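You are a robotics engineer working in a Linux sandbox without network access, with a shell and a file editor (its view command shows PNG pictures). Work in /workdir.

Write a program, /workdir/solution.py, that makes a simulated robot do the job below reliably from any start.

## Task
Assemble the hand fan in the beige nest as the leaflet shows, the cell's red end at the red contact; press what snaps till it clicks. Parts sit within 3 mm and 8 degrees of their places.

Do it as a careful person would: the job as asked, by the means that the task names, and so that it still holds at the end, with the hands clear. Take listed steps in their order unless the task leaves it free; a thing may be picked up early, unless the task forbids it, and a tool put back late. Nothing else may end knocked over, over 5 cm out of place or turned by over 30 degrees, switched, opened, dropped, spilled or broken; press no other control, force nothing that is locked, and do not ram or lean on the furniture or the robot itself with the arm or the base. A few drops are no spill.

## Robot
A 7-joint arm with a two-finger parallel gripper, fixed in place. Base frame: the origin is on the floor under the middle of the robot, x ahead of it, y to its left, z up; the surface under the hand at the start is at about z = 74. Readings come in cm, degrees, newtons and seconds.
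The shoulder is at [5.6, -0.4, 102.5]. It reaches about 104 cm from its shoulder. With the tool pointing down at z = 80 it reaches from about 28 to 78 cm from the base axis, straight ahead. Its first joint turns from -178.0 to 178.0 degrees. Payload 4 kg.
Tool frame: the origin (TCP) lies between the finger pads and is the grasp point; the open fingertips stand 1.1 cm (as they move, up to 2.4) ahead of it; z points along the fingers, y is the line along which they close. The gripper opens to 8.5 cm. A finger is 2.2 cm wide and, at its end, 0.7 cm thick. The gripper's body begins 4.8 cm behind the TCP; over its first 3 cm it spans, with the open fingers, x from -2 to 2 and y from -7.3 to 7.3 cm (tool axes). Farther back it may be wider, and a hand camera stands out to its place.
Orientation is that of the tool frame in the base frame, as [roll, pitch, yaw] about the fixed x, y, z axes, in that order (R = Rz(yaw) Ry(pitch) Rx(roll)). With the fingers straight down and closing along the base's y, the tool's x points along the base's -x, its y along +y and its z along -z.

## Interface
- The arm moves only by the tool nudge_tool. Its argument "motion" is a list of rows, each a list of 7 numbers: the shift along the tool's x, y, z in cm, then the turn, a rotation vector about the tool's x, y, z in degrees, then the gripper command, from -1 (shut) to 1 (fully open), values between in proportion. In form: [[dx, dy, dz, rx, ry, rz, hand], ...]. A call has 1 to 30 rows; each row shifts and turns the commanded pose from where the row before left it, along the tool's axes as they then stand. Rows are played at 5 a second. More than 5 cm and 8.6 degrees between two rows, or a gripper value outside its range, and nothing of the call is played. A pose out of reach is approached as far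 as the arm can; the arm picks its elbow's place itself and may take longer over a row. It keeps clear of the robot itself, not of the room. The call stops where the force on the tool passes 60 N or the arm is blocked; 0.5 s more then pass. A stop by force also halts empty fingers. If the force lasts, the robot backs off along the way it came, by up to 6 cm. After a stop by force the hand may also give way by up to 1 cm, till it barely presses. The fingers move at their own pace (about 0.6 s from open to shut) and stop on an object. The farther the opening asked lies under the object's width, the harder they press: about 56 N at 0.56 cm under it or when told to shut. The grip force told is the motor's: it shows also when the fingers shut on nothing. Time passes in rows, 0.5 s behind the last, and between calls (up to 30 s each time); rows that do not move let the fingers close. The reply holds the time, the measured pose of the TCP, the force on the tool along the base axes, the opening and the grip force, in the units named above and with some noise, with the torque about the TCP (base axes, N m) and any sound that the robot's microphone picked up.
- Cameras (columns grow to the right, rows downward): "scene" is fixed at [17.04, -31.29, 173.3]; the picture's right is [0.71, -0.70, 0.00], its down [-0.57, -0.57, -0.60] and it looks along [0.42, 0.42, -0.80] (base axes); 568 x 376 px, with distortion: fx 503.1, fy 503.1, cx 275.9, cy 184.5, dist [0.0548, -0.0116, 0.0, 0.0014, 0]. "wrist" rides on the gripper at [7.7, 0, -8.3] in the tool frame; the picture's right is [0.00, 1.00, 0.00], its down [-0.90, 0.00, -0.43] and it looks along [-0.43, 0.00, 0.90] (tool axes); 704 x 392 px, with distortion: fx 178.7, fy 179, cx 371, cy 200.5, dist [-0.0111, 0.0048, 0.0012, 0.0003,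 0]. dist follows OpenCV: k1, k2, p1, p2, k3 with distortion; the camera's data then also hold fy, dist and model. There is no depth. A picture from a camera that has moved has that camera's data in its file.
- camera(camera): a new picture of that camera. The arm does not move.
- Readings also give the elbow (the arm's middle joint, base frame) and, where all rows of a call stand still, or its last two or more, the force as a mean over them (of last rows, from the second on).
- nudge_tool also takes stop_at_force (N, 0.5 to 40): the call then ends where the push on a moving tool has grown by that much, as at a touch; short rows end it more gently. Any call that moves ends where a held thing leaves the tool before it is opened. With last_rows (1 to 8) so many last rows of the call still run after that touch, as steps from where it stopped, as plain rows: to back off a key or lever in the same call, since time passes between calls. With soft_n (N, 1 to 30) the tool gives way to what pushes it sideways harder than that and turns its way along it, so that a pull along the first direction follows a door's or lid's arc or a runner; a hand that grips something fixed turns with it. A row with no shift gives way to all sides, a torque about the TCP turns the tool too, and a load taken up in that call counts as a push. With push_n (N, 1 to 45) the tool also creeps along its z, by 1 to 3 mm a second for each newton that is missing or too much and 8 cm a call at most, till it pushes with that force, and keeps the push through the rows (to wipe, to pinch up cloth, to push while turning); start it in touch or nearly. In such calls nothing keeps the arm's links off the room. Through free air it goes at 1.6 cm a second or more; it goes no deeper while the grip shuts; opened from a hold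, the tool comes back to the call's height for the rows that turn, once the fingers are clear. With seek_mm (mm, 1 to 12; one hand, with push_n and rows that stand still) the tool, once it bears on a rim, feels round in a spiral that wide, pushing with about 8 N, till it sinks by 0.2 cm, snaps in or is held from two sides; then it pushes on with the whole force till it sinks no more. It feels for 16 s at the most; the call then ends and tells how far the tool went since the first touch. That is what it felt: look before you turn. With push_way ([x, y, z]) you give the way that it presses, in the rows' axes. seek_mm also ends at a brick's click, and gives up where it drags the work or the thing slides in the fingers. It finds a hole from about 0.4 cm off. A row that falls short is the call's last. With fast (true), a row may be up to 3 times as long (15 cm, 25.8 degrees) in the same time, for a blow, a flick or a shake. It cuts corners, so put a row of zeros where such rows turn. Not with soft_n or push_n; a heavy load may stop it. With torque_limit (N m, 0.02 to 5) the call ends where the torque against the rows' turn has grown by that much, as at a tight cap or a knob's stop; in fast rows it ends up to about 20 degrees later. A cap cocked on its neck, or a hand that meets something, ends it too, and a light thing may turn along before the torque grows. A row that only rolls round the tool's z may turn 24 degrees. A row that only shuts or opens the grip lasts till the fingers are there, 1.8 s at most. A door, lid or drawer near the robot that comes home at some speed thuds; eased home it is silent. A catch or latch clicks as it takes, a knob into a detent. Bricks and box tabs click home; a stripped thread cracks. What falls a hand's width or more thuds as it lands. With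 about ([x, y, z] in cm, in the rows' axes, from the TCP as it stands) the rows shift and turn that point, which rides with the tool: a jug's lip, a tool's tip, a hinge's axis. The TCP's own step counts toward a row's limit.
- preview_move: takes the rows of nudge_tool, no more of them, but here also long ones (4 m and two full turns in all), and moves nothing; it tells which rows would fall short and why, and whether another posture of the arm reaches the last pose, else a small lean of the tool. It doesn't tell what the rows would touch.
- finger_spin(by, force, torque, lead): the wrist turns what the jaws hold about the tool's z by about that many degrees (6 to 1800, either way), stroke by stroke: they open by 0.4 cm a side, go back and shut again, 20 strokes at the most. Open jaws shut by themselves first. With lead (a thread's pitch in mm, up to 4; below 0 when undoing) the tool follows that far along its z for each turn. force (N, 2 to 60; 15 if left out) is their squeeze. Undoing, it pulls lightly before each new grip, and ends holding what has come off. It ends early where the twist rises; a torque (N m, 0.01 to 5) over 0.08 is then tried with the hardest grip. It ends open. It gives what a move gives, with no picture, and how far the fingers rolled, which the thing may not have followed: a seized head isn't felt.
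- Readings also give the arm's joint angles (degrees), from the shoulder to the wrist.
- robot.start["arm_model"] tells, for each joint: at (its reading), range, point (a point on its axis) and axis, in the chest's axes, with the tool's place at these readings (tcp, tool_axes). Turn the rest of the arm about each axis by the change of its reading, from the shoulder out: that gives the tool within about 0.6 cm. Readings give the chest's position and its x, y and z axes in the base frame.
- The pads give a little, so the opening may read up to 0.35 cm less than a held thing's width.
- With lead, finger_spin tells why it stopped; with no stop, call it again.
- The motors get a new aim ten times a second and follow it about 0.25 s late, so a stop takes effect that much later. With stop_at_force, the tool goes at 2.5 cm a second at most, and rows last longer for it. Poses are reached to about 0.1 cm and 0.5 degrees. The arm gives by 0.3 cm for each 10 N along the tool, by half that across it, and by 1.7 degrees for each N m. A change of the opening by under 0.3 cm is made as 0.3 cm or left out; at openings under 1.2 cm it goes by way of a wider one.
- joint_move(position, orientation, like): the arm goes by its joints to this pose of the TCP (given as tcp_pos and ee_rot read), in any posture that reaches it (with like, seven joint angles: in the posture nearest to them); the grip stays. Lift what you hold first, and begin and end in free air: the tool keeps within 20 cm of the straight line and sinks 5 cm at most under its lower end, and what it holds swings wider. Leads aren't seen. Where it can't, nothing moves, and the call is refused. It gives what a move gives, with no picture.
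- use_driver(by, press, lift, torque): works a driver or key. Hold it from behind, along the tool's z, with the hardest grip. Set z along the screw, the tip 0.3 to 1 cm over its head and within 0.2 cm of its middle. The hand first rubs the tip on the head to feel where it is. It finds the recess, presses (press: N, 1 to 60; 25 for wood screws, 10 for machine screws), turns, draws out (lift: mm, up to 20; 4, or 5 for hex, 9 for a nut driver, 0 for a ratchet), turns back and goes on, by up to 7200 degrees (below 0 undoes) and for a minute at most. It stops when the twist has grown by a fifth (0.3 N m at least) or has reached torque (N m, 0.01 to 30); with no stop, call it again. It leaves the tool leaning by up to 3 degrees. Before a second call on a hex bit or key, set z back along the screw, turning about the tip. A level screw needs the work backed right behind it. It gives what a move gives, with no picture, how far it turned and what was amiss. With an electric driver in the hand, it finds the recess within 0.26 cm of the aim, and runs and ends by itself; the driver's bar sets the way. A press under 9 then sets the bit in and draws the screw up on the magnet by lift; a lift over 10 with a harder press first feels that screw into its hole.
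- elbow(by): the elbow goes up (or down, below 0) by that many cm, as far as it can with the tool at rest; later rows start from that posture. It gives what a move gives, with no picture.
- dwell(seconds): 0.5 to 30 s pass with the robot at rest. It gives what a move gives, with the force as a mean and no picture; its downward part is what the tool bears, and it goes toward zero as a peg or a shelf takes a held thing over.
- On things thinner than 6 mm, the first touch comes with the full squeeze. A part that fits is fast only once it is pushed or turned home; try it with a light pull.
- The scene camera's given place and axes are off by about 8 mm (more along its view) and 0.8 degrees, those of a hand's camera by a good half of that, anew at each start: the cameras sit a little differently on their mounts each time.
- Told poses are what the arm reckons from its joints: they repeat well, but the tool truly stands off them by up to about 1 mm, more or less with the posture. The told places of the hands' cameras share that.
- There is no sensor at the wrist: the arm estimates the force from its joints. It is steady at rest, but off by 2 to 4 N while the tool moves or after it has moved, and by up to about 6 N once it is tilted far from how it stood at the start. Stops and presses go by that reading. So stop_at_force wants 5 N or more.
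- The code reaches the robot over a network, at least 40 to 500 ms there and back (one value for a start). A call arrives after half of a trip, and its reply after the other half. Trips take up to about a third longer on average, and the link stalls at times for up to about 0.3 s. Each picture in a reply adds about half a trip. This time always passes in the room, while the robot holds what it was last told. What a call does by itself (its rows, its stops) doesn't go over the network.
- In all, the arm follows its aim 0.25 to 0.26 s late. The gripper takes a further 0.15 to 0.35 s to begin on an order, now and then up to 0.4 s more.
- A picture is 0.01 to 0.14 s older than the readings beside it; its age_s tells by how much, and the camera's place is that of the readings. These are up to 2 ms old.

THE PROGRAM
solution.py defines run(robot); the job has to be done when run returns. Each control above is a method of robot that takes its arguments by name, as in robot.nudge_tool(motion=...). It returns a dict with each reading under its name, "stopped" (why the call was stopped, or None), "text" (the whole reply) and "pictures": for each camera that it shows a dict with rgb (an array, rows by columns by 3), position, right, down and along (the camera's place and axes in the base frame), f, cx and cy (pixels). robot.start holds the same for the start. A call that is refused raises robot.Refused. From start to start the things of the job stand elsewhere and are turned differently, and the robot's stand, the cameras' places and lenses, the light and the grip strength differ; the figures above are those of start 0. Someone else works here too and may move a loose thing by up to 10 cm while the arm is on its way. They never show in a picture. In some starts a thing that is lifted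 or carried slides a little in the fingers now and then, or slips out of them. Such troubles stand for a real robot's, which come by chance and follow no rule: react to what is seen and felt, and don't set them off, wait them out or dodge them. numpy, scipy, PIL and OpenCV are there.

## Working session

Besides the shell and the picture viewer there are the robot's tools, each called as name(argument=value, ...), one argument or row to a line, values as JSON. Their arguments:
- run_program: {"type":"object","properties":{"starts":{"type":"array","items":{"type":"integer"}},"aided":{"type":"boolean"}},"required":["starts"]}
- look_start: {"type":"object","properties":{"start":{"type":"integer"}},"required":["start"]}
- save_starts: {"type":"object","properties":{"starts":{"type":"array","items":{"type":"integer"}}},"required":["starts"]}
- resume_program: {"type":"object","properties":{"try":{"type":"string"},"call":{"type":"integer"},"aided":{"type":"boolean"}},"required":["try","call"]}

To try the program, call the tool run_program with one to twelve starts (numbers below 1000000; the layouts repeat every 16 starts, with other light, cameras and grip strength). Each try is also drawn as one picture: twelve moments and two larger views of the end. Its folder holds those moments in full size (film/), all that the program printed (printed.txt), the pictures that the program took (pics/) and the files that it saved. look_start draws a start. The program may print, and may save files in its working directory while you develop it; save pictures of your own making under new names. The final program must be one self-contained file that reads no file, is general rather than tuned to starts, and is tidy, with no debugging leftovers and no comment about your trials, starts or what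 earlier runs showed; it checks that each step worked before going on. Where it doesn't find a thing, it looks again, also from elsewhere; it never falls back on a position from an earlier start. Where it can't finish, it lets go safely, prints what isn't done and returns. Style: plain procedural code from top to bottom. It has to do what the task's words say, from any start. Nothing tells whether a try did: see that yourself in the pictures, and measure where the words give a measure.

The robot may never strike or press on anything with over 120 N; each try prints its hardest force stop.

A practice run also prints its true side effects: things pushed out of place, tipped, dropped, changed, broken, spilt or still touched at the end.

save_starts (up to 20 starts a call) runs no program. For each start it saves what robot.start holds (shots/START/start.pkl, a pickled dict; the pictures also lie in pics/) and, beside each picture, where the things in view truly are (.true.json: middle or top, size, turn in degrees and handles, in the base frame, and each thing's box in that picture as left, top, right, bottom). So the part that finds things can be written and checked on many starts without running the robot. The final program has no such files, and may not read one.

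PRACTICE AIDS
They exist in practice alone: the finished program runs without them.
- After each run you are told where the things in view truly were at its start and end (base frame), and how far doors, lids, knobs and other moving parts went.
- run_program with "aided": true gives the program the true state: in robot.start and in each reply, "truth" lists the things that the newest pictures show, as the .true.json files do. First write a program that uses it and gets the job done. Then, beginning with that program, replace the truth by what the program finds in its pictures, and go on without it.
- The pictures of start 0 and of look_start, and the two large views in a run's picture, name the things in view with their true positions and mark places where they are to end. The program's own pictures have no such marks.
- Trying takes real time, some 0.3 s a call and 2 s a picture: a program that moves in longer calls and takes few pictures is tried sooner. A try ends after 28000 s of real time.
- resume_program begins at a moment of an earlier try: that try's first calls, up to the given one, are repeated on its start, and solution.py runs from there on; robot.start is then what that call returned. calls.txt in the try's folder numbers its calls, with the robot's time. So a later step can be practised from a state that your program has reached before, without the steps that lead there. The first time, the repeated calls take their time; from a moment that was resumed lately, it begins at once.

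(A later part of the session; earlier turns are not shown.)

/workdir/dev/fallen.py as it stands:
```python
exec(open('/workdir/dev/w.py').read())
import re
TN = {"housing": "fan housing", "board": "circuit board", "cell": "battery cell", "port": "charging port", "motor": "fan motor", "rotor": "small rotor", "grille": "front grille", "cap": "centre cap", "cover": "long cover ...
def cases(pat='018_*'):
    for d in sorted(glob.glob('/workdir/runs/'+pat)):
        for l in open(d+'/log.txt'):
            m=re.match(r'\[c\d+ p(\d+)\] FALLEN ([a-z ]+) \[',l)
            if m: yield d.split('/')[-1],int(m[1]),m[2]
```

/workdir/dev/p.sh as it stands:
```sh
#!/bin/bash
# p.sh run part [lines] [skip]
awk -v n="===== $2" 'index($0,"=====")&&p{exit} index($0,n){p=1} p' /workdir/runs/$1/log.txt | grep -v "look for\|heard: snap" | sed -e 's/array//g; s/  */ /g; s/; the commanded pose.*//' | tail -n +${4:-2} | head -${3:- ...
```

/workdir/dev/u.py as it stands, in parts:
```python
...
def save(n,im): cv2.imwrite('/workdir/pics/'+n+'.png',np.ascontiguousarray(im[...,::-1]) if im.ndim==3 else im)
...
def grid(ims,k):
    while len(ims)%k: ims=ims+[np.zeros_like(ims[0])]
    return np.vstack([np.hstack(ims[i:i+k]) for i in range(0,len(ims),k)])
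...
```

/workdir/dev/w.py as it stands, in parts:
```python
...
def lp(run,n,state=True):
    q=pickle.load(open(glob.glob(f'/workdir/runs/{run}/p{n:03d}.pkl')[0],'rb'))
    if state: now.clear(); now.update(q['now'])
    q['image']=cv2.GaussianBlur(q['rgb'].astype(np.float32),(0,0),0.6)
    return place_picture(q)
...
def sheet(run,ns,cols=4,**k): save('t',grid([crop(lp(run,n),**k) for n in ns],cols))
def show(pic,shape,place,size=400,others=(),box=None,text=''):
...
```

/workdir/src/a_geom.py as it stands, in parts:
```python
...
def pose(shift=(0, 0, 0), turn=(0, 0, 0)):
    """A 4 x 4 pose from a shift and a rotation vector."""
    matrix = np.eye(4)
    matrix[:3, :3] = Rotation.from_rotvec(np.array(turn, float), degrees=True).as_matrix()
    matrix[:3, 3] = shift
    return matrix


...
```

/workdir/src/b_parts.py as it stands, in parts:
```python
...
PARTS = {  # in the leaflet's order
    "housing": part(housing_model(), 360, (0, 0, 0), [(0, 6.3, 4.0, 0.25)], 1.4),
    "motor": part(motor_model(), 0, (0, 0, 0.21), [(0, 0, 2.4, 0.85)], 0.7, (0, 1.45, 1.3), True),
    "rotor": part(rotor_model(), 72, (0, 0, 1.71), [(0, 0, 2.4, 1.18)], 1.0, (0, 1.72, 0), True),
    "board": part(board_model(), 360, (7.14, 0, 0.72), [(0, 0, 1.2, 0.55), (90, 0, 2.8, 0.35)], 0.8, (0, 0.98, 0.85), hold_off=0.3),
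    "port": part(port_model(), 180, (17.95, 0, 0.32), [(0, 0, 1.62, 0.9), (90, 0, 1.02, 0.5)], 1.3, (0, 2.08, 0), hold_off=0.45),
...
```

```bash
cd /workdir; dev/p.sh 041_start104 motor 45; echo; dev/p.sh 041_start112 key 50
```

```text
[c56 p22] seen motor (True, 0.86, ([48.24 , 0.108, 75.15 ]), ([-0.115, -0.029, 0. ])) TRUE [48.4, 0.1] foot 74.0 yaw -71.0 tilt 0
[c58 p22] take True 2.47 0.14 [ 0. -0.] miss 0.05
[c60 p23] gripped 2.38 30.7 0.72 [0.072 0.037] [ 0.141 -0.01 3.219] [0. 0. 0.]
[c61 p23] !! stopped in row 5: the held thing left the tool
[c73 p29] look near motor 0.45 True at [ 7.9 -14.2 -0.3] tilt 93 TRUE d 1.1 tilt 90
[c79 p32] look near motor 0.32 True at [-0.7 2.9 1.4] tilt 44 TRUE d 18.9 tilt 90
[c85 p35] look near motor 0.41 True at [-1.8 -2.3 1.4] tilt 92 TRUE d 15.3 tilt 90
[c131 p57] look near motor 0.52 True at [ 8.1 -14. 0.1] tilt 101 TRUE d 0.7 tilt 90
[c137 p60] look near motor 0.33 True at [ 1. -2.7 1.5] tilt 44 TRUE d 13.2 tilt 90
[c143 p63] look near motor 0.29 True at [-3. -0.7 1.4] tilt 41 TRUE d 17.3 tilt 90
[c143 p63] rescue {'cost': 34.9, 'width': 2.38, 'opening': 3.58, 'left': 2.0, 'room': 0.68}
[c145 p63] take None 0.68 -42.0 [ 49.509 -36.705] miss 0.06
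[c147 p64] gripped 2.41 36.4 0.22 [ 0.013 -0.051] [ 0.596 -0.017 2.949] [0.3 1.7 0.3]
[c147 p64] lay at [49.187 6.161 74.041] 68.0 [-13.974 -35.555]
[c150 p65] laid [-0.02 0.05 0.55]
[c151 p65] laid [-0.01 0.05 0.55]
[c155 p66] seen motor (False, 0.42, ([49.172, 6.124, 75.15 ]), ([0., 0., 0.])) TRUE [49.2, 7.5] foot 73.6 yaw 177.0 tilt 90
[c167 p72] look near motor 0.58 True at [ 5.5 -14.5 -0.2] tilt 90 TRUE d 0.3 tilt 90
[c173 p75] look near motor 0.38 True at [ 0.9 -2.5 1.5] tilt 94 TRUE d 12.9 tilt 90
[c175 p76] look near motor 0.58 True at [ 12.4 -35.4 -0.1] tilt 90 TRUE d 22.0 tilt 90
[c175 p76] rescue {'cost': 28.58, 'width': 2.38, 'opening': 3.58, 'left': 0.0, 'room': 1.24}
[c178 p76] take None 1.24 -70.56 [-15.801 26.45 ] miss 0.07
[c180 p77] gripped 1.87 0.6 0.02 [-0.012 0.009] [-1.088 -0.052 2.645] [-0. -0. 0.]
[c186 p79] look near motor 0.67 True at [ -1.7 -35.8 0.2] tilt 73 TRUE d 22.5 tilt 90
[c186 p79] rescue {'cost': 66.03, 'width': 2.38, 'opening': 3.58, 'left': 20.0, 'room': 1.8}
[c189 p79] take None 1.8 -178.36 [-6.994 -8.164] miss 0.09
[c191 p80] gripped 1.87 0.0 0.19 [-0.007 0.017] [-1.334 0.015 1.968] [ 0. 0.1 -0. ]
[c197 p82] look near motor 0.68 True at [ 3.1 -35.8 -0. ] tilt 114 TRUE d 21.5 tilt 90
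[c197 p82] rescue {'cost': 67.38, 'width': 2.38, 'opening': 3.58, 'left': 20.0, 'room': 1.56}
[c199 p82] take None 1.56 90.23 [ 2.886 -33.729] miss 0.11
[c201 p83] gripped 1.8 0.0 0.04 [-0.001 0.04 ] [-0.762 0.067 2.185] [ 0.4 -0.1 0.2]
[c211 p87] look near motor 0.34 True at [-11.1 -35.1 -0.1] tilt 103 TRUE d 26.5 tilt 90
[c213 p88] look near motor 0.69 True at [ 8.1 -35.8 -0.2] tilt 111 TRUE d 21.5 tilt 90
[c213 p88] rescue {'cost': 59.21, 'width': 2.38, 'opening': 3.58, 'left': 12.0, 'room': 0.44}
[c213 p88] !! drag None
[c218 p91] look near motor 0.6 True at [ 14.1 -35.8 -0.1] tilt 90 TRUE d 23.0 tilt 90
[c218 p91] rescue {'cost': 30.42, 'width': 2.38, 'opening': 3.58, 'left': 2.0, 'room': 0.79}
[c220 p91] take None 0.79 104.88 [-19. 46.288] miss 0.1
[c222 p92] gripped 1.84 0.1 0.06 [-0.014 -0. ] [0.467 0.115 2.932] [-0. -0. -0.]
[c228 p94] look near motor 0.77 True at [ 22. -36. 0.4] tilt 131 TRUE d 27.2 tilt 90
[c228 p94] rescue {'cost': 133.99, 'width': 2.38, 'opening': 3.58, 'left': 50.0, 'room': 1.14}
[c231 p94] take None 1.14 -155.1 [11.537 37.092] miss 0.03
[c233 p95] gripped 1.84 0.0 0.32 [0.071 0.066] [-0.291 0.029 1.951] [-0. -0.2 -0.2]
[c239 p97] look near motor 0.85 True at [ 30.1 -35.6 0.6] tilt 94 TRUE d 32.4 tilt 90
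[c239 p97] rescue {'cost': 55.84, 'width': 2.38, 'opening': 3.58, 'left': 2.0, 'room': 0.88}

[c283 p72] seen key (True, 0.58, ([55.467, 0.994, 74.59 ]), ([-0.049, 0.076, 0. ])) TRUE [55.5, 1.0] foot 74.0 yaw -135.0 tilt 90
[c285 p72] take False 0.29 42.66 [ 8.045 23.733] miss 0.08
[c287 p73] gripped 0.52 1.6 0.72 [ 0.031 -0.058] [-0.134 0.087 2.841] [-0.6 0. 0. ]
[c292 p74] seen key (True, 0.5, ([55.382, 1.018, 74.59 ]), ([-0.085, 0.023, 0. ])) TRUE [55.5, 1.1] foot 74.0 yaw 129.0 tilt 90
[c294 p74] take False 0.24 39.96 [43.692 36.606] miss 0.02
[c296 p75] gripped 0.61 0.1 1.0 [0.142 0.085] [-0.442 0.059 2.786] [ 0.7 0. -0. ]
[c310 p81] look near key 0.8 False at [21.7 -3.3 -0.6] tilt 90 TRUE d 0.1 tilt 90
[c312 p81] take False 0.16 -144.05 [10.766 22.63 ] miss 0.07
[c314 p82] gripped 0.67 0.3 0.0 [0. 0.] [ 0.169 -0.058 2.687] [0. 0. 0.]
[c319 p83] seen key (False, 0.6, ([55.555, 1.135, 74.59 ]), ([0., 0., 0.])) TRUE [55.8, 1.2] foot 73.8 yaw 114.0 tilt 90
[c332 p89] look near key 0.81 False at [21.6 -3. -0.6] tilt 90 TRUE d 0.0 tilt 90
[c332 p89] rescue None
[c332 p89] !! drag [-0. -3. 0.]
[c350 p96] look near key 0.75 False at [21.6 -2.9 -0.6] tilt 90 TRUE d 0.1 tilt 90
[c350 p96] rescue None
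[c350 p96] !! drag [-0. -3. 0.]
[c368 p103] look near key 0.73 False at [21.6 -3. -0.6] tilt 90 TRUE d 0.0 tilt 90
[c368 p103] rescue None
[c368 p103] !! drag [-0. -3. 0.]
[c386 p110] look near key 0.81 False at [22.1 -3.4 -0.6] tilt 90 TRUE d 0.1 tilt 90
[c386 p110] rescue None
[c386 p110] !! drag [-0. -3. 0.]
[c404 p117] look near key 0.74 True at [21.5 -3.4 -0.5] tilt 85 TRUE d 0.1 tilt 90
[c404 p117] rescue None
[c404 p117] !! drag [-0. -3. 0.]
[c422 p124] look near key 0.84 False at [22. -3.4 -0.6] tilt 90 TRUE d 0.0 tilt 90
[c422 p124] rescue None
[c422 p124] !! drag [-0. -3. 0.]
[c440 p131] look near key 0.85 False at [21.4 -3.3 -0.6] tilt 90 TRUE d 0.0 tilt 90
[c440 p131] rescue None
[c440 p131] !! drag [-0. -3. 0.]
[c458 p138] look near key 0.86 False at [22. -3.3 -0.6] tilt 90 TRUE d 0.0 tilt 90
[c458 p138] rescue None
[c458 p138] !! drag [-0. -3. 0.]
[c476 p145] look near key 1.06 False at [22.5 -3.3 -0.6] tilt 90 TRUE d 0.0 tilt 90
[c476 p145] rescue {'cost': 64.32, 'width': 1.18, 'opening': 1.63, 'left': 0.0, 'room': 0.33}
[c476 p145] !! drag [-0. -3. 0.]
[c494 p152] look near key 1.08 False at [23.1 -3.3 -0.6] tilt 90 TRUE d 0.1 tilt 90
[c494 p152] rescue {'cost': 40.1, 'width': 1.18, 'opening': 1.88, 'left': 0.0, 'room': 0.24}
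[c496 p152] take None 0.24 -0.59 [ 9.999 -0.103] miss 0.05
[c498 p153] gripped 1.19 33.2 0.68 [ 0.032 -0.017] [ 0.773 -0.005 2.278] [ 0.1 0. -0. ]
[c498 p153] lay at [52.432 -7.26 74.57 ] -68.0 [ 3.742 -9.196]
[c502 p154] laid [ 0.02 -0.05 1.91]
[c503 p154] laid [ 0.02 0.03 -0. ]
[c507 p155] seen key (True, 0.78, ([52.164, -6.515, 74.59 ]), ([0.021, 0.026, 0. ])) TRUE [52.2, -6.5] foot 73.8 yaw -159.0 tilt 90
[c511 p157] bore 0.82 {1: -0.0822351, -1: 0.48334712} [ 0.018 -0.02 0. ] 112.0
[c513 p157] take None None -68.0 [ 22.476 -55.631] miss 0.04
[c515 p158] gripped 1.19 30.2 0.95 [ 0.011 -0.006] [-0.142 0.038 3.265] [ 0.1 0. -0. ]
[c515 p158] lay at [52.486 -3.279 74. ] -4.0 [-30.083 2.365]
[c518 p159] laid [ 0.02 -0. -0. ]
```

```bash
cd /workdir && cat src/f_plan.py && cat > dev/t.py <<'E'
exec(open('/workdir/dev/w.py').read())
sheet('041_start112',[72,73,74,75,82,83,90,97],4,w=110,k=2)
E
python3 dev/t.py
```

```text
# ---------------------------------------------------------------- planning

def box_points(low, high, spacing):
    counts = np.ceil(np.subtract(high, low) / spacing).astype(int) + 1
    axes = [np.linspace(*axis) for axis in zip(low, high, counts)]
    return np.stack(np.meshgrid(*axes), axis=-1).reshape(-1, 3)


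def hand_points(opening):
    """Points all over the fingertips, and over the rest of the hand with its camera and wrist."""
    half, tip = opening / 2, tip_length(opening)
    pad = np.vstack([box_points((-1.1, half, tip - 1.6), (1.1, half + 0.7, tip), (0.4, 0.18, 0.4)),
                     box_points((-0.7, half + 1.2, tip - 1.6), (0.7, half + 1.2, tip - 0.5), 0.4)])
    finger = np.vstack([box_points((-1.1, half, tip - 3.7), (1.1, half + 1.3, tip - 1.9), 0.8),
                        box_points((-1.4, half, -7.5), (1.4, half + 3.1, tip - 3.9), 1.2),
                        box_points((-2, 0, -9.5), (2, max(6, half + 3.1), -5.5), 1.5)])
    wrist = [(*point, z) for z in range(-8, -36, -3) for point in ring(4 if z > -12 else 5, 12)]
    camera = box_points((4, -3, -11), (9.7, 3, -7.6), 1.5)
    return np.vstack([pad, pad * (1, -1, 1)]), np.vstack([finger, finger * (1, -1, 1), wrist, camera])


def obstacles(but=None, closely=False):
    """The bodies to keep clear of; what has been fitted counts as a whole, or closely, wall by wall."""
    fixed = now["screens"] + surroundings()["solids"] if closely else now["fixtures"] + now["built"]
    return fixed + [thing["bulk"] for name, thing in now["things"].items() if name != but]


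def clearance(tool, opening, bodies):
    """The room between the hand and the things around it; the fingertips need less of it than the rest."""
    tips, rest = (apply(tool, points) for points in hand_points(opening))
    room = rest[:, 2].min() - TABLE - 0.4
    for planes in bodies:
        if distance(planes, tool[:3, 3]) < 30:
            room = min(room, distance(planes, tips).min(), distance(planes, rest).min() - 0.4)
    return room


def reachable(tool):
    """Whether the arm takes this pose with room to spare in its joints."""
    wrist = tool[:3, 3] - 31 * tool[:3, 2] - SHOULDER
    if not 30 < norm(wrist) < 71.3 or norm(wrist[:2]) < 20:
        return False
    sag = np.arccos((31.43 ** 2 + norm(wrist) ** 2 - 42.08 ** 2) / (2 * 31.43 * norm(wrist)))
    slope = np.arcsin(wrist[2] / norm(wrist)) - sag
    forearm = np.cos(slope) * direction(heading(wrist)) + np.sin(slope) * UP
    twist = wrap(yaw_and_lean(tool)[0] - bearing(tool[:3, 3]))
    return forearm @ tool[:3, 2] > np.cos(np.radians(108)) and abs(twist) < 150


def raised(tool, height):
    return pose(height * UP) @ tool


def top_of_all(start, end, breadth):
    """The height of the tallest thing near the way between two points, the leaflet and the wall apart."""
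    points = np.linspace(start, end, 30)
    return max([TABLE + 2.3] + [planes[-1, 3] for planes in obstacles()[len(now["screens"]):] if distance(planes[:-1], points).min() < breadth])


def lowest(tool):
    """The height of the lowest point of the hand and of what it holds."""
    points = list(hand_points(now["width"]))
    if now["held"]:
        points.append(apply(now["held"]["pose"], PARTS[now["held"]["name"]]["shape"]["edges"][:, :3]))
    return apply(tool, np.vstack(points))[:, 2].min()


def wrist_flipped():
    """Whether the wrist has come back from a steep lean bent the other way, which leaves it little room to turn."""
    joints = now["reply"]["joint angles"]
    return joints[5] < 0 and abs(wrap(joints[4])) > 60 and now["tool"][2, 2] < -0.85


def contorted():
    """Whether the empty arm is in a posture that it should leave: the wrist flipped, or the shoulder facing backwards."""
    joints = now["reply"]["joint angles"]
    return not now["held"] and (wrist_flipped() or (joints[1] < 0 and abs(joints[2]) > 90))


def unwind():
    """Take the arm to its plain posture. The wrist flips back only with an empty hand that is about in line with the forearm."""
    ahead, side = np.clip(bearing(now["tool"][:3, 3]), -20, 20), np.sign(now["reply"]["joint angles"][6])
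    high = hand(np.r_[(SHOULDER + 54 * direction(ahead))[:2], TABLE + 26], ahead - 50 * side, 36 * direction(ahead)[:2])
    eased = raised(now["tool"], 4) @ flat(0, 0, 0, 25 * side * (abs(now["reply"]["joint angles"][6]) > 160))
    back = min(0, now["leaflet"][0, 3] - 14 - eased[0, 3]) if "leaflet" in now else 0
    move(eased, pose((back, 0, 8)) @ eased, high)
    raise_elbow()
    log("!! unwind", now["reply"]["joint angles"], now["tool"][:3, 3])
    if now["tool"][2, 3] > TABLE + 20 and not now["held"]:
        try:
            note(now["robot"].joint_move(position=high[:3, 3].tolist(), like=[float(ahead), 10, 0, 115, 0, 20, float(-50 * side)],
                                         orientation=Rotation.from_matrix(high[:3, :3]).as_euler("xyz", degrees=True).tolist()))
        except now["robot"].Refused as refusal:
            print("The wrist could not be unwound:", refusal)
    move(hand(high[:3, 3], ahead))
    log("!! unwound", now["reply"]["joint angles"])


def travel(target, again=False):
    """Go to a pose: up, across above everything on the way and round the leaflet, and down."""
    start = now["tool"]
    ends = [start, target]
    if norm(start[:2, 3] - target[:2, 3]) > 12:
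        limit = now["leaflet"][0, 3] - 12 if "leaflet" in now else 100
        ends[1:1] = [pose((limit - end[0, 3], 0, 0)) @ end for end in ends if end[0, 3] > limit]
    held = now["held"]
    breadth = 4 + (norm(apply(held["pose"], PARTS[held["name"]]["shape"]["edges"][:, :3])).max() if held else 3)
    level = max(top_of_all(a[:3, 3], b[:3, 3], breadth) for a, b in zip(ends, ends[1:])) + 1.2
    way = [raised(end, max(0, level - lowest(end))) for end in ends]
    arrived = move(*way, target)
    if (contorted() or not arrived) and not now["reply"]["stopped"] and not again:
        unwind()
        return travel(target, again=True)
    if arrived and lowest(target) > TABLE + 2.5:
        raise_elbow()
    return arrived


def likeness_to_misses(tool):
    """How much a grasp is like those that have failed."""
    return sum(1 / (1 + (norm(turn_of(inverse(old) @ tool)) / 20) ** 2 + norm(old[:3, 3] - tool[:3, 3]) ** 2) for old in now["missed"])


def grasp_pose(frame, grip, yaw, pitch=0.0, roll=0.0, slide=0.0):
    """The tool's pose for a grip. Pitched, it takes the part with the lower corner of its pads."""
    _, x, width, height = grip
    ahead = direction(yaw)
    tool = hand((0, 0, 0), yaw, (pitch * ahead + roll * np.cross(UP, ahead))[:2])
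    tip = tip_length(width)
    corners = apply(tool, [(a, b * (width / 2 + 0.7), tip) for a in (-1.1, 1.1) for b in (-1, 1)])
    corner = np.clip(abs(pitch) / 40, 0, 1)
    touch = apply(tool, (-0.8 * corner * np.sign(pitch), 0, tip - 0.3))
    point = apply(frame, (x, 0, 0)) + slide * ahead - touch
    point[2] = frame[2, 3] + max(0.2 + 0.05 * bool(roll), height - 0.2 * corner - (width + 0.7) * np.sin(np.radians(abs(roll)))) - corners[:, 2].min()
    return pose(point) @ tool


def grips_of(name, rest):
    """The grips for a part as it lies, and whether it is round where they take it."""
    if standing(rest):
        return PARTS[name]["grips"], PARTS[name]["period"] in (0, 72)
    return [(0, 0, 2 * rest[2, 3], 0.2)], False


def plan_grasp(name, thing):
    """The best free way to take a part. It is "final" if the part can be fitted from that grip."""
    frame = thing["place"] @ inverse(thing["rest"])
    grips, is_round = grips_of(name, thing["rest"])
    ahead, choices = bearing(frame[:3, 3]), []
    for number, grip in enumerate(grips):
        for yaw in (ahead + np.arange(-135, 136, 15) if is_round else heading(frame[:3, 0]) + grip[0] + np.array([0, 180])):
            for pitch in (0, 8, -8, 15, -15, 22, -22, 30, 37, 44, 51, 57):
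                for roll in (0, 6, -6, 12, -12):
                    for slide in (0, 0.5, -0.5, 0.9, -0.9, 1.3, -1.3):
                        final = not (number or pitch or roll) and abs(slide) < 0.6 and standing(thing["rest"])
                        cost = 30 * (not final) + abs(pitch) + 4 * abs(roll) + 40 * abs(slide) + 0.1 * abs(wrap(yaw - ahead))
                        choices.append((cost, final, grip, yaw, pitch, roll, slide))
    bodies, best = obstacles(but=name), None
    for cost, final, grip, yaw, pitch, roll, slide in sorted(choices, key=lambda choice: choice[0]):
        if best and cost > best["cost"]:
            break
        tool = grasp_pose(frame, grip, yaw, pitch, roll, slide)
        if abs(slide) < 0.9 + 0.3 * np.ptp(apply(inverse(tool) @ thing["place"], PARTS[name]["shape"]["edges"][:, :3])[:, 0]) and reachable(tool) and reachable(raised(tool, 7)):
            for gap in (1.2, 0.6):
                room = clearance(tool, grip[2] + gap, bodies)
                total = cost + 10 * (gap < 1) + 300 * max(0, 0.3 - room) + 25 * likeness_to_misses(tool)
                if not best or total < best["cost"]:
                    best = {"cost": total, "tool": tool, "width": grip[2], "opening": grip[2] + gap, "final": final, "room": room}
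                if room > 0.3:
                    break
    return best


def pinches(points, floors):
    """The ways that the pads can close along y on a part's outline, both given in the tool's axes.

    floors are up directions in which the fingertips have to stay above the part's lowest point.
    Gives the cost, the place of the TCP and the width for each.
    """
    x, y, z = points.T
    for side in x.mean() + np.arange(-4, 4.1, 0.4):
        near, inner = np.abs(x - side) < 1.35, np.abs(x - side) < 0.85
        deepest = min((up @ (side + edge, 0, 0) - (points @ up).min() - 0.15 - 1.5 * abs(up[1])) / -up[2] for up in floors for edge in (-1.1, 1.1))
        for front in deepest - np.arange(0, 1.7, 0.2):
            between = y[near & (z < front + 0.25)]
            if not len(between) or not 0.6 < np.ptp(between) < 6.5 or abs(between.min() + between.max()) > 0.15:
                continue
            width = np.ptp(between)
            faces = [points[inner & (z < front - 0.1) & (sign * y > width / 2 - 0.1)] for sign in (-1, 1)]
            if all(len(face) > 2 for face in faces):
                depth = min(front - face[:, 2].min() for face in faces)
                spread = min(norm(np.ptp(face, axis=0)) for face in faces)
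                cost = width + 4 * abs(side - x.mean()) + 60 * max(0, 0.45 - depth) + 15 * max(0, 0.9 - depth) + 30 * max(0, 1.2 - spread)
                yield cost, (side, 0, front - tip_length(width)), width


def plan_rescue(name, place):
    """The best way to take a part that lies askew, and how to set it down: in its plain way, or as near to that
    as one move goes. A slim part that would topple from there is laid on its side, for a second move."""
    part, choices = PARTS[name], []
    wanted = 0 if standing(part["rests"][-1][0]) else 90
    downs = [hand((0, 0, 0), 0, (lean, 0)) for lean in sorted(range(-38, 61, 2), key=abs)]
    edges = part["shape"]["edges"][:, :3]
    for spin in range(0, 360, 15 if part["period"] < 180 else 90):
        topples = heading((edges[:, 2].max() / 2, np.abs(edges @ direction(spin)).max()))
        for angle in range(0, 360, 10):
            grip = flat(0, 0, 0, spin) @ pose(turn=(0, angle, 0))
            axes = (place @ grip)[:3, :3]
            if abs(axes[2, 1]) > 0.6 or axes[2, 2] > -0.46 or axes[2, 0] < -0.65:
                continue
            tilts = np.degrees(np.arccos(np.clip([down[2, :3] @ grip[2, :3] for down in downs], -1, 1)))
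            on_its_side = wanted or topples < min(40, 2 * tilts.min())
            index = np.argmin(np.round(np.abs(tilts - 90) if on_its_side else tilts))
            down, left = downs[index], abs(tilts[index] - wanted)
            points = apply(inverse(grip), outline_of(part["shape"], -100 * grip[:3, 2])[:, :3])
            rest = down @ inverse(grip)
            rest = pose(-apply(down, points).min(axis=0) * UP - apply(down, points).mean(axis=0) * (1, 1, 0)) @ rest
            cost = 1.5 * left + 20 * (left > 5) + 15 * (2 + axes[2, 2] + down[2, 2]) + 30 * abs(axes[2, 1])
            choices += [(cost + more, place @ grip @ pose(point), width, rest, left) for more, point, width in pinches(points, (axes[2], down[2, :3]))]
    bodies, best = obstacles(but=name, closely=True), None
    for cost, tool, width, rest, left in sorted(choices, key=lambda choice: choice[0]):
        if best and cost > best["cost"]:
            break
        cost += 40 * likeness_to_misses(tool)
        if (not best or cost < best["cost"]) and reachable(tool) and reachable(raised(tool, 6)) and clearance(tool, width, bodies) > 0:
            for gap in (1.2, 0.7, 0.45):
                room = clearance(tool, width + gap, bodies)
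                total = cost + 25 * (1.2 - gap) + 100 * max(0, 0.3 - room)
                if room > 0.03 and (not best or total < best["cost"]):
                    best = {"cost": total, "tool": tool, "width": width, "opening": width + gap, "rest": rest, "left": left, "room": room}
    return best


def plan_drag(name, place):
    """Where the shut fingertips can bear on a hemmed-in part, and the shift that takes it farthest from the walls round it."""
    points = apply(place, PARTS[name]["shape"]["edges"][:, :3])
    tops, bottom = points[points[:, 2] > points[:, 2].max() - 0.2], points[:, 2].min()
    top = tops.mean(axis=0) if norm(tops - tops.mean(axis=0)).min() < 2 else tops[norm(tops - points.mean(axis=0)).argmin()]
    sides = points[points[:, 2] > bottom + 0.3]
    bodies = obstacles(but=name, closely=True)
    walls = [planes for planes in bodies if planes[planes[:, 2] > 0.99, 3].min(initial=300) > bottom + 0.4]
    shifts = []
    for angle in range(0, 360, 15):
        for length in (1, 2, 3):
            room = min(distance(planes, sides + length * direction(angle)).min() for planes in walls)
            if room < -0.15:
                break
            shifts.append((room, length * direction(angle)))
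    tools = [hand((0, 0, 0), bearing(top) + turn, lean * direction(bearing(top))[:2])
             for lean in (0, 15, 30) for turn in sorted(range(-90, 91, 15), key=abs)]
    for _, shift in sorted(shifts, key=lambda entry: -entry[0])[:4]:
        for tool in tools:
            tool = pose(top + 0.3 * unit(shift) - apply(tool, (0, 0, tip_length(0)))) @ tool
            if reachable(tool) and min(clearance(end, 0, bodies) for end in (tool, pose(shift) @ tool)) > 0.05:
                return tool, shift
    return None
```

View /workdir/pics/t.png

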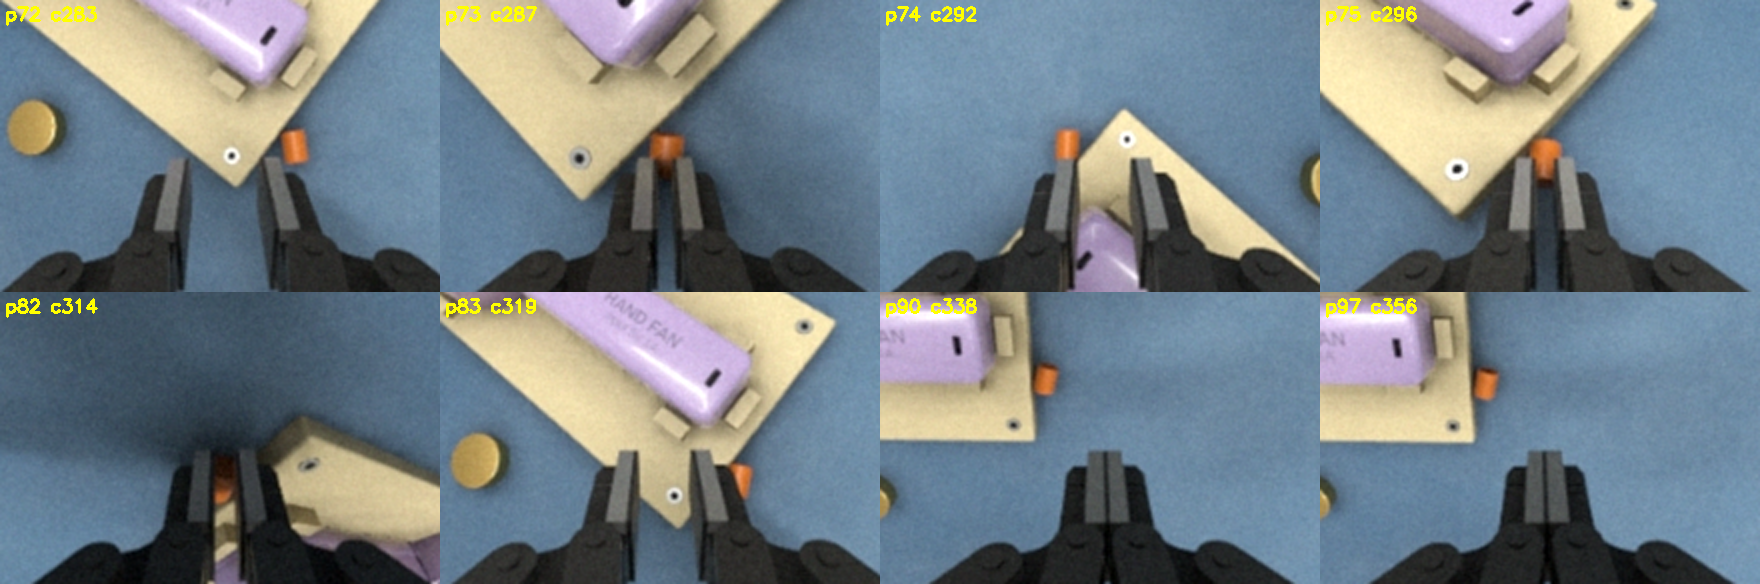

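```bash
cd /workdir && sed -n 160,200p src/b_parts.py; grep -n "def motor_model" -A12 src/b_parts.py; grep survey runs/041_start1*/log.txt | cut -c1-100; cat dev/fc.py | head -30; cat > dev/t.py <<'E'
exec(open('/workdir/dev/w.py').read())
ims=[]
for n in (27,28,29,55,56,57,64,76):
    p=lp('041_start104',n); t=p['truth']['fan motor']
    if n==76: ims.append(cv2.resize(p['rgb'],(400,400))); continue
    ims.append(show(p,PARTS['motor']['shape'],pose(np.array(t['centre'])-(0,0,1)),400,box=((0,0,1),80)))
save('t',grid(ims,4))
E
python3 dev/t.py
```

```text
NEST_PLATE = model(plate_items())
NEST = {"shape": nest_model(), "rests": [(UPRIGHT, 360)]}


def part(shape, period, seat, grips, drop, press=None, snaps=False, rests=(), hold_off=0.0):
    """period: the turn after which it looks the same, 0 if it is round. seat: its place in the housing.
    grips: (turn of the hand, x of the grip, width, height of the fingertips); the first is the one to fit it with.
    drop: how far above its seat it is clear of everything. press: (x, height, opening) for the fingertips to
    press it home. rests: other ways that it can lie. hold_off: how far above its seat the fingers must let it go."""
    return {"shape": shape, "period": period, "seat": pose(seat), "grips": grips, "drop": drop, "press": press,
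            "snaps": snaps, "rests": [(UPRIGHT, period), *rests], "hold off": hold_off}


CONTACT_GRIPS = [(0, 0, 2.4, 1.25), (90, 0, 0.71, 0.7)]

PARTS = {  # in the leaflet's order
    "housing": part(housing_model(), 360, (0, 0, 0), [(0, 6.3, 4.0, 0.25)], 1.4),
    "motor": part(motor_model(), 0, (0, 0, 0.21), [(0, 0, 2.4, 0.85)], 0.7, (0, 1.45, 1.3), True),
    "rotor": part(rotor_model(), 72, (0, 0, 1.71), [(0, 0, 2.4, 1.18)], 1.0, (0, 1.72, 0), True),
    "board": part(board_model(), 360, (7.14, 0, 0.72), [(0, 0, 1.2, 0.55), (90, 0, 2.8, 0.35)], 0.8, (0, 0.98, 0.85), hold_off=0.3),
    "port": part(port_model(), 180, (17.95, 0, 0.32), [(0, 0, 1.62, 0.9), (90, 0, 1.02, 0.5)], 1.3, (0, 2.08, 0), hold_off=0.45),
    "black contact": part(contact_model("black"), 180, (16.78, 0, 0.31), CONTACT_GRIPS, 1.0, (-0.6, 1.9, 0), hold_off=0.25),
    "red contact": part(contact_model("red"), 180, (9.4, 0, 0.31), CONTACT_GRIPS, 1.0, (0.6, 1.9, 0), hold_off=0.25),
    "cell": part(cell_model(), 360, (13.09, 0, 0.41), [(0, 0, 1.8, 0.7)], 1.9, (0, 1.78, 0), hold_off=0.3),
    "cover": part(cover_model(), 360, (12.02, 0, 1.0), [(0, 0.6, 4.0, 0.6)], 1.6, (0.6, 1.7, 0), True),
    "key": part(knob_model("orange", 0.59, 1.55, 0.03), 0, (7.99, 0, 1.7), [(0, 0, 1.2, 1.1)], 1.1, (0, 1.58, 0), True, [(lying(0.59, 0.78), 180)]),
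    "knob": part(knob_model("white", 0.7, 1.92, 0.05), 0, (6.29, 0, 1.7), [(0, 0, 1.4, 1.25)], 1.6, (0, 1.97, 0), True, [(lying(0.7, 0.96), 180)]),
    "grille": part(grille_model(), 0, (0, 0, 2.6), [(0, 0, 2.6, 1.52)], 0.5, (0, 2.14, 0), True),
    "cap": part(cap_model(), 0, (0, 0, 3.81), [(0, 0, 3.3, 0.4)], 1.0, (0, 1.13, 0), True),
}


68:def motor_model():
69-    items = solid(circle(1.15), 0, 1.4) + loop(circle(1.16), 1.45) + loop(circle(0.4), 1.57)
70-    items += [("flank", (0, 0, 1.19, 0, 1.4))] + loop(circle(1.18), 0) + paint_round("metal", 1.2, 0.3, 1.1) + paint_foot("metal", *ring(0.8, 6))
71-    items += solid(circle(0.14), 1.4, 2.3) + loop(circle(0.14)[::6], 2.3)
72-    return model(items + paint("steel", 1.45, *ring(0.95, 10)) + paint("brass", 1.58, *ring(0.28, 4)))
73-
74-
75-def rotor_model():
76-    blade = np.array([(0.26, 1.26, 0.98), (0.26, 2.05, 0.97), (0.14, 2.55, 0.97), (-0.1, 3.06, 0.97),
77-                      (-0.6, 3.61, 0.99), (0.03, 3.99, 0.88), (0.84, 4.05, 0.74), (1.86, 3.69, 0.58),
78-                      (2.55, 3.1, 0.43), (2.79, 2.27, 0.31), (1.8, 1.07, 0.33)])
79-    items = solid(circle(1.19), 0, 1.7) + loop(circle(1.19), 1.72) + [("flank", (0, 0, 1.19, 1.1, 1.7))]
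80-    items += paint("white", 1.72, (0, 0))
runs/041_start103/log.txt:[c38 p17] survey True [0.37534246575342467, 0.6534617481373796] [ 51.381 -
runs/041_start104/log.txt:[c39 p17] survey True [0.6562326356732728, 0.3778519755147468] [ 66.513 -2
runs/041_start105/log.txt:[c37 p17] survey True [0.6631834297443553, 0.37166172106824924] [ 71.553 -
runs/041_start106/log.txt:[c42 p17] survey True [0.6784478047003097, 0.38929484837413225] [ 51.495 -
runs/041_start107/log.txt:[c38 p17] survey True [0.6872558139534883, 0.390048453224003] [ 76.575 -23
runs/041_start108/log.txt:[c39 p17] survey True [0.375, 0.6634967081199707] [ 70.926 -18.189  49.574
runs/041_start109/log.txt:[c38 p17] survey True [0.6510622297424328, 0.3581473842115132] [ 56.054 -2
runs/041_start110/log.txt:[c38 p17] survey True [0.6722414106526086, 0.38586263435962836] [ 71.638 -
runs/041_start111/log.txt:[c37 p17] survey True [0.6598751835535976, 0.37033633523249404] [ 61.518 -
runs/041_start112/log.txt:[c36 p17] survey True [0.6555103550295858, 0.3686259966623401] [ 75.972 -2
"""fc.py half batches: cache close-view findings"""
exec(open('/workdir/dev/fallen.py').read())
def eps(batches):
  out=[]
  for b in batches:
    for d in sorted(glob.glob(f'/workdir/runs/{b}_*')):
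      seen=set()
      for l in open(d+'/log.txt'):
        if d.endswith('023_start56') and 'FAILED red' in l: break
        m=re.search(r'p(\d+)\] look near ([a-z ]+) ([\d.]+) \w+ at \[([^\]]*)\].*TRUE d ([\d.]+) tilt (\d+)',l)
        if not m: continue
        p=[float(x) for x in m[4].split()]; key=(m[2],round(p[0]/2),round(p[1]/2))
        if key in seen: continue
        seen.add(key); out.append((d.split('/')[-1],int(m[1]),m[2],p,float(m[5])<1,int(m[6])))
  return out
def close(run,n,name,p):
    P=[lp(run,k) for k in (n-2,n-1,n)]; now['things'].pop(name,None)
    now['screens']=[leaflet_body()]+now['screens'][1:]; c=apply(now['housing'],p)
    return [without_the_known(q) for q in P if norm(q['pose'][:3,3]-c)<27 and in_view(q,c[None])[0]],c
if __name__=='__main__':
    R=[]
    for e in eps(sys.argv[2:])[int(sys.argv[1])::2]:
        C,c=close(*e[:4]); f=search(e[2],C,c,0.7)[:1] if C else []
        if f: R.append((*e,f[0]))
    pickle.dump(R,open(f'/workdir/dev/fc{sys.argv[1]}.pkl','wb'))
```

View /workdir/pics/t.png

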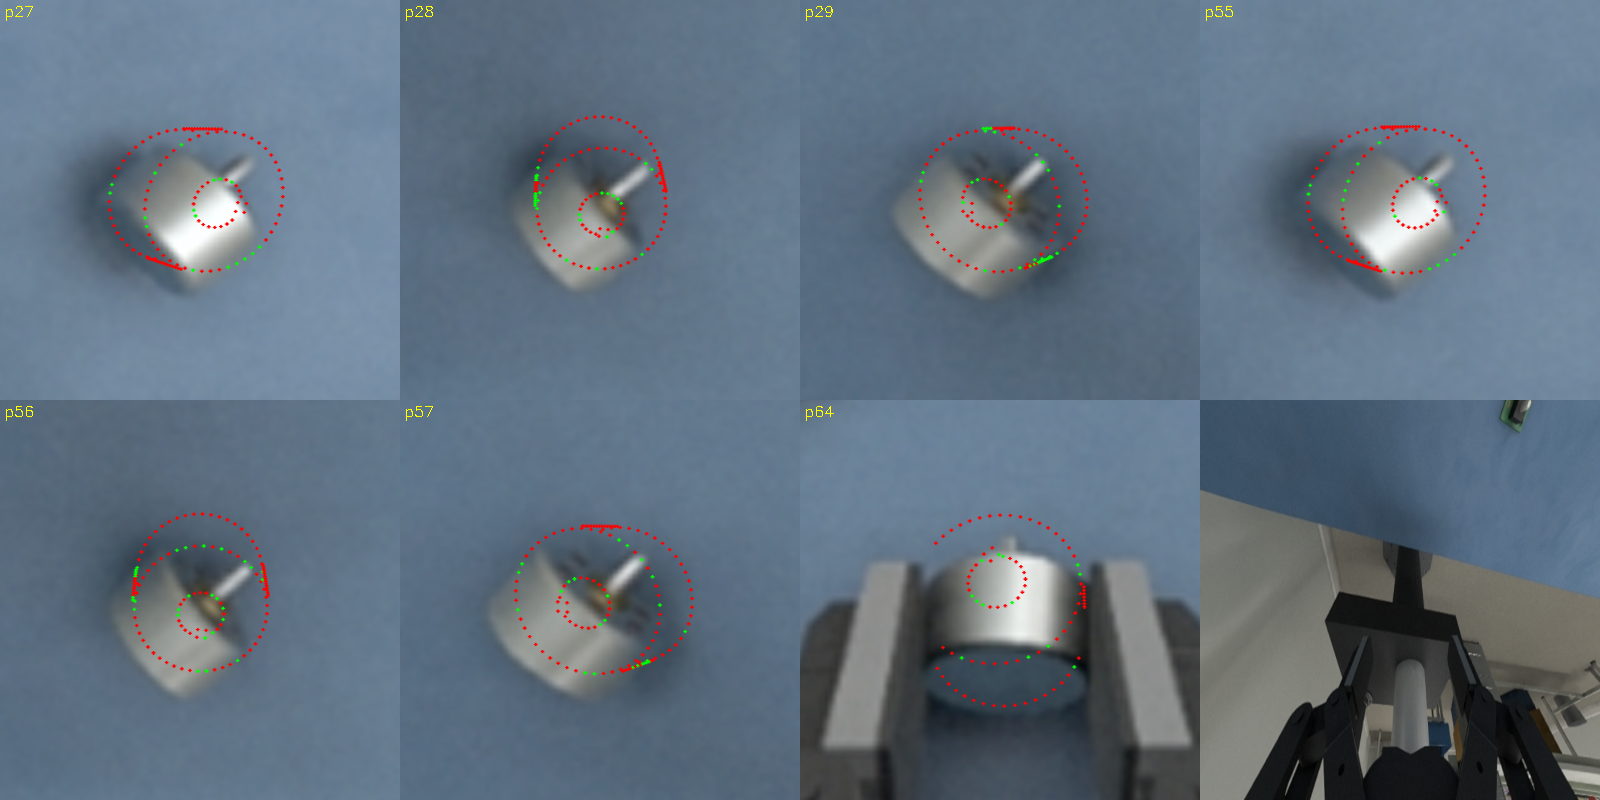

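```bash
cd /workdir && grep -h survey runs/041_start*/log.txt | sed 's/.*\] \[\(.*\)\] \[\(.*\)\] .*{.*/\1 | \2/' | cut -c1-90; sed -n 1,66p src/b_parts.py | grep -n "def paint" -A6; grep -n "def outline_of" -A22 src/c_vision.py; grep -n "^def model" -A25 src/*.py; grep -l "look near motor" runs/0[2-4]*/log.txt
```

```text
 51.381 -18.404  69.619 | 53.904 -9.119 74.   
 66.513 -28.189  54.487 | 63.689  6.013 74.   
 71.553 -18.43   49.447 | 53.93  11.053 74.   
 51.495 -18.207  69.505 | 53.707 -9.005 74.   
 76.575 -23.245  44.425 | 58.745 16.075 74.   
 70.926 -18.189  49.574 | 53.689 10.926 74.   
 56.054 -23.286  64.446 | 58.786 -3.946 74.   
 71.638 -23.343  49.362 | 58.843 11.138 74.   
 61.518 -18.251  59.482 | 53.751  1.018 74.   
 75.972 -23.289  44.528 | 58.789 15.972 74.   
 70.878 -18.278  49.622 | 53.778 10.878 74.   
 56.365 -23.398  64.635 | 58.898 -4.135 74.   
5:def paint(colour, z, *points, turn=(0, 0, 0)):
6-    """Places on a face where a colour is to be seen; the face looks up unless it is turned."""
7-    face = pose(turn=turn)
8-    return [("spot", (*apply(face, (x, y, z)), *face[:3, 2], list(COLOURS).index(colour))) for x, y in points]
9-
10-
11:def paint_round(colour, radius, *heights):
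12-    return [("spot", (*(radius * direction(angle) + z * UP), *direction(angle), list(COLOURS).index(colour)))
13-            for z in heights for angle in range(0, 360, 30)]
14-
15-
16:def paint_sides(colour, half, turn, *points):
17-    """Places, each along and up, on two opposite upright faces."""
18-    return [("spot", (*(half * direction(angle) + along * direction(angle + 90) + z * UP), *direction(angle), list(COLOURS).index(colour)))
19-            for angle in (turn, turn + 180) for along, z in points]
20-
21-
22:def paint_foot(colour, *points):
23-    return paint(colour, 0, *points, turn=(180, 0, 0))
24-
25-
26-def ring(radius, count, x=0.0):
27-    return [(x, 0) + radius * direction(angle)[:2] for angle in np.arange(count) * 360 / count]
28-
src/a_geom.py:143:def model(items):
src/a_geom.py-144-    return {"edges": np.vstack([data for kind, data in items if kind == "edge"]),
src/a_geom.py-145-            "flanks": [(np.eye(4), *data) for kind, data in items if kind == "flank"],
src/a_geom.py-146-            "solids": [data for kind, data in items if kind == "solid"],
src/a_geom.py-147-            "spots": np.array([data for kind, data in items if kind == "spot"]).reshape(-1, 7)}
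src/a_geom.py-148-
src/a_geom.py-149-
src/a_geom.py-150-def joined(pieces):
src/a_geom.py-151-    """One model from several, each at its place."""
src/a_geom.py-152-    whole = {"edges": np.zeros((0, 6)), "flanks": [], "solids": [], "spots": np.zeros((0, 7))}
src/a_geom.py-153-    for shape, place in pieces:
src/a_geom.py-154-        for kind in ("edges", "spots"):
src/a_geom.py-155-            rows = shape[kind]
src/a_geom.py-156-            whole[kind] = np.vstack([whole[kind], np.c_[apply(place, rows[:, :3]), rows[:, 3:6] @ place[:3, :3].T, rows[:, 6:]]])
src/a_geom.py-157-        whole["flanks"] += [(place @ flank[0], *flank[1:]) for flank in shape["flanks"]]
src/a_geom.py-158-        for planes in shape["solids"]:
src/a_geom.py-159-            normals = planes[:, :3] @ place[:3, :3].T
src/a_geom.py-160-            whole["solids"].append(np.c_[normals, planes[:, 3] + normals @ place[:3, 3]])
src/a_geom.py-161-    return whole
src/a_geom.py-162-
src/a_geom.py-163-
src/a_geom.py-164-def hidden(solids, eye, points):
src/a_geom.py-165-    """Which points one of the solids hides from the eye."""
src/a_geom.py-166-    covered = np.zeros(len(points), bool)
src/a_geom.py-167-    for planes in solids:
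src/a_geom.py-168-        room = planes[:, 3] - 0.012 - planes[:, :3] @ eye
runs/021_start42/log.txt
runs/022_start51/log.txt
runs/023_start55/log.txt
runs/023_start58/log.txt
runs/024_start57/log.txt
runs/024_start59/log.txt
runs/024_start60/log.txt
runs/026_start56/log.txt
runs/026_start59/log.txt
runs/026_start69/log.txt
runs/026_start70/log.txt
runs/034_start74/log.txt
runs/034_start76/log.txt
runs/035_start88/log.txt
runs/037_start90/log.txt
runs/040_start201/log.txt
runs/040_start225/log.txt
runs/040_start98/log.txt
runs/041_start103/log.txt
runs/041_start104/log.txt
runs/041_start106/log.txt
runs/041_start109/log.txt
```

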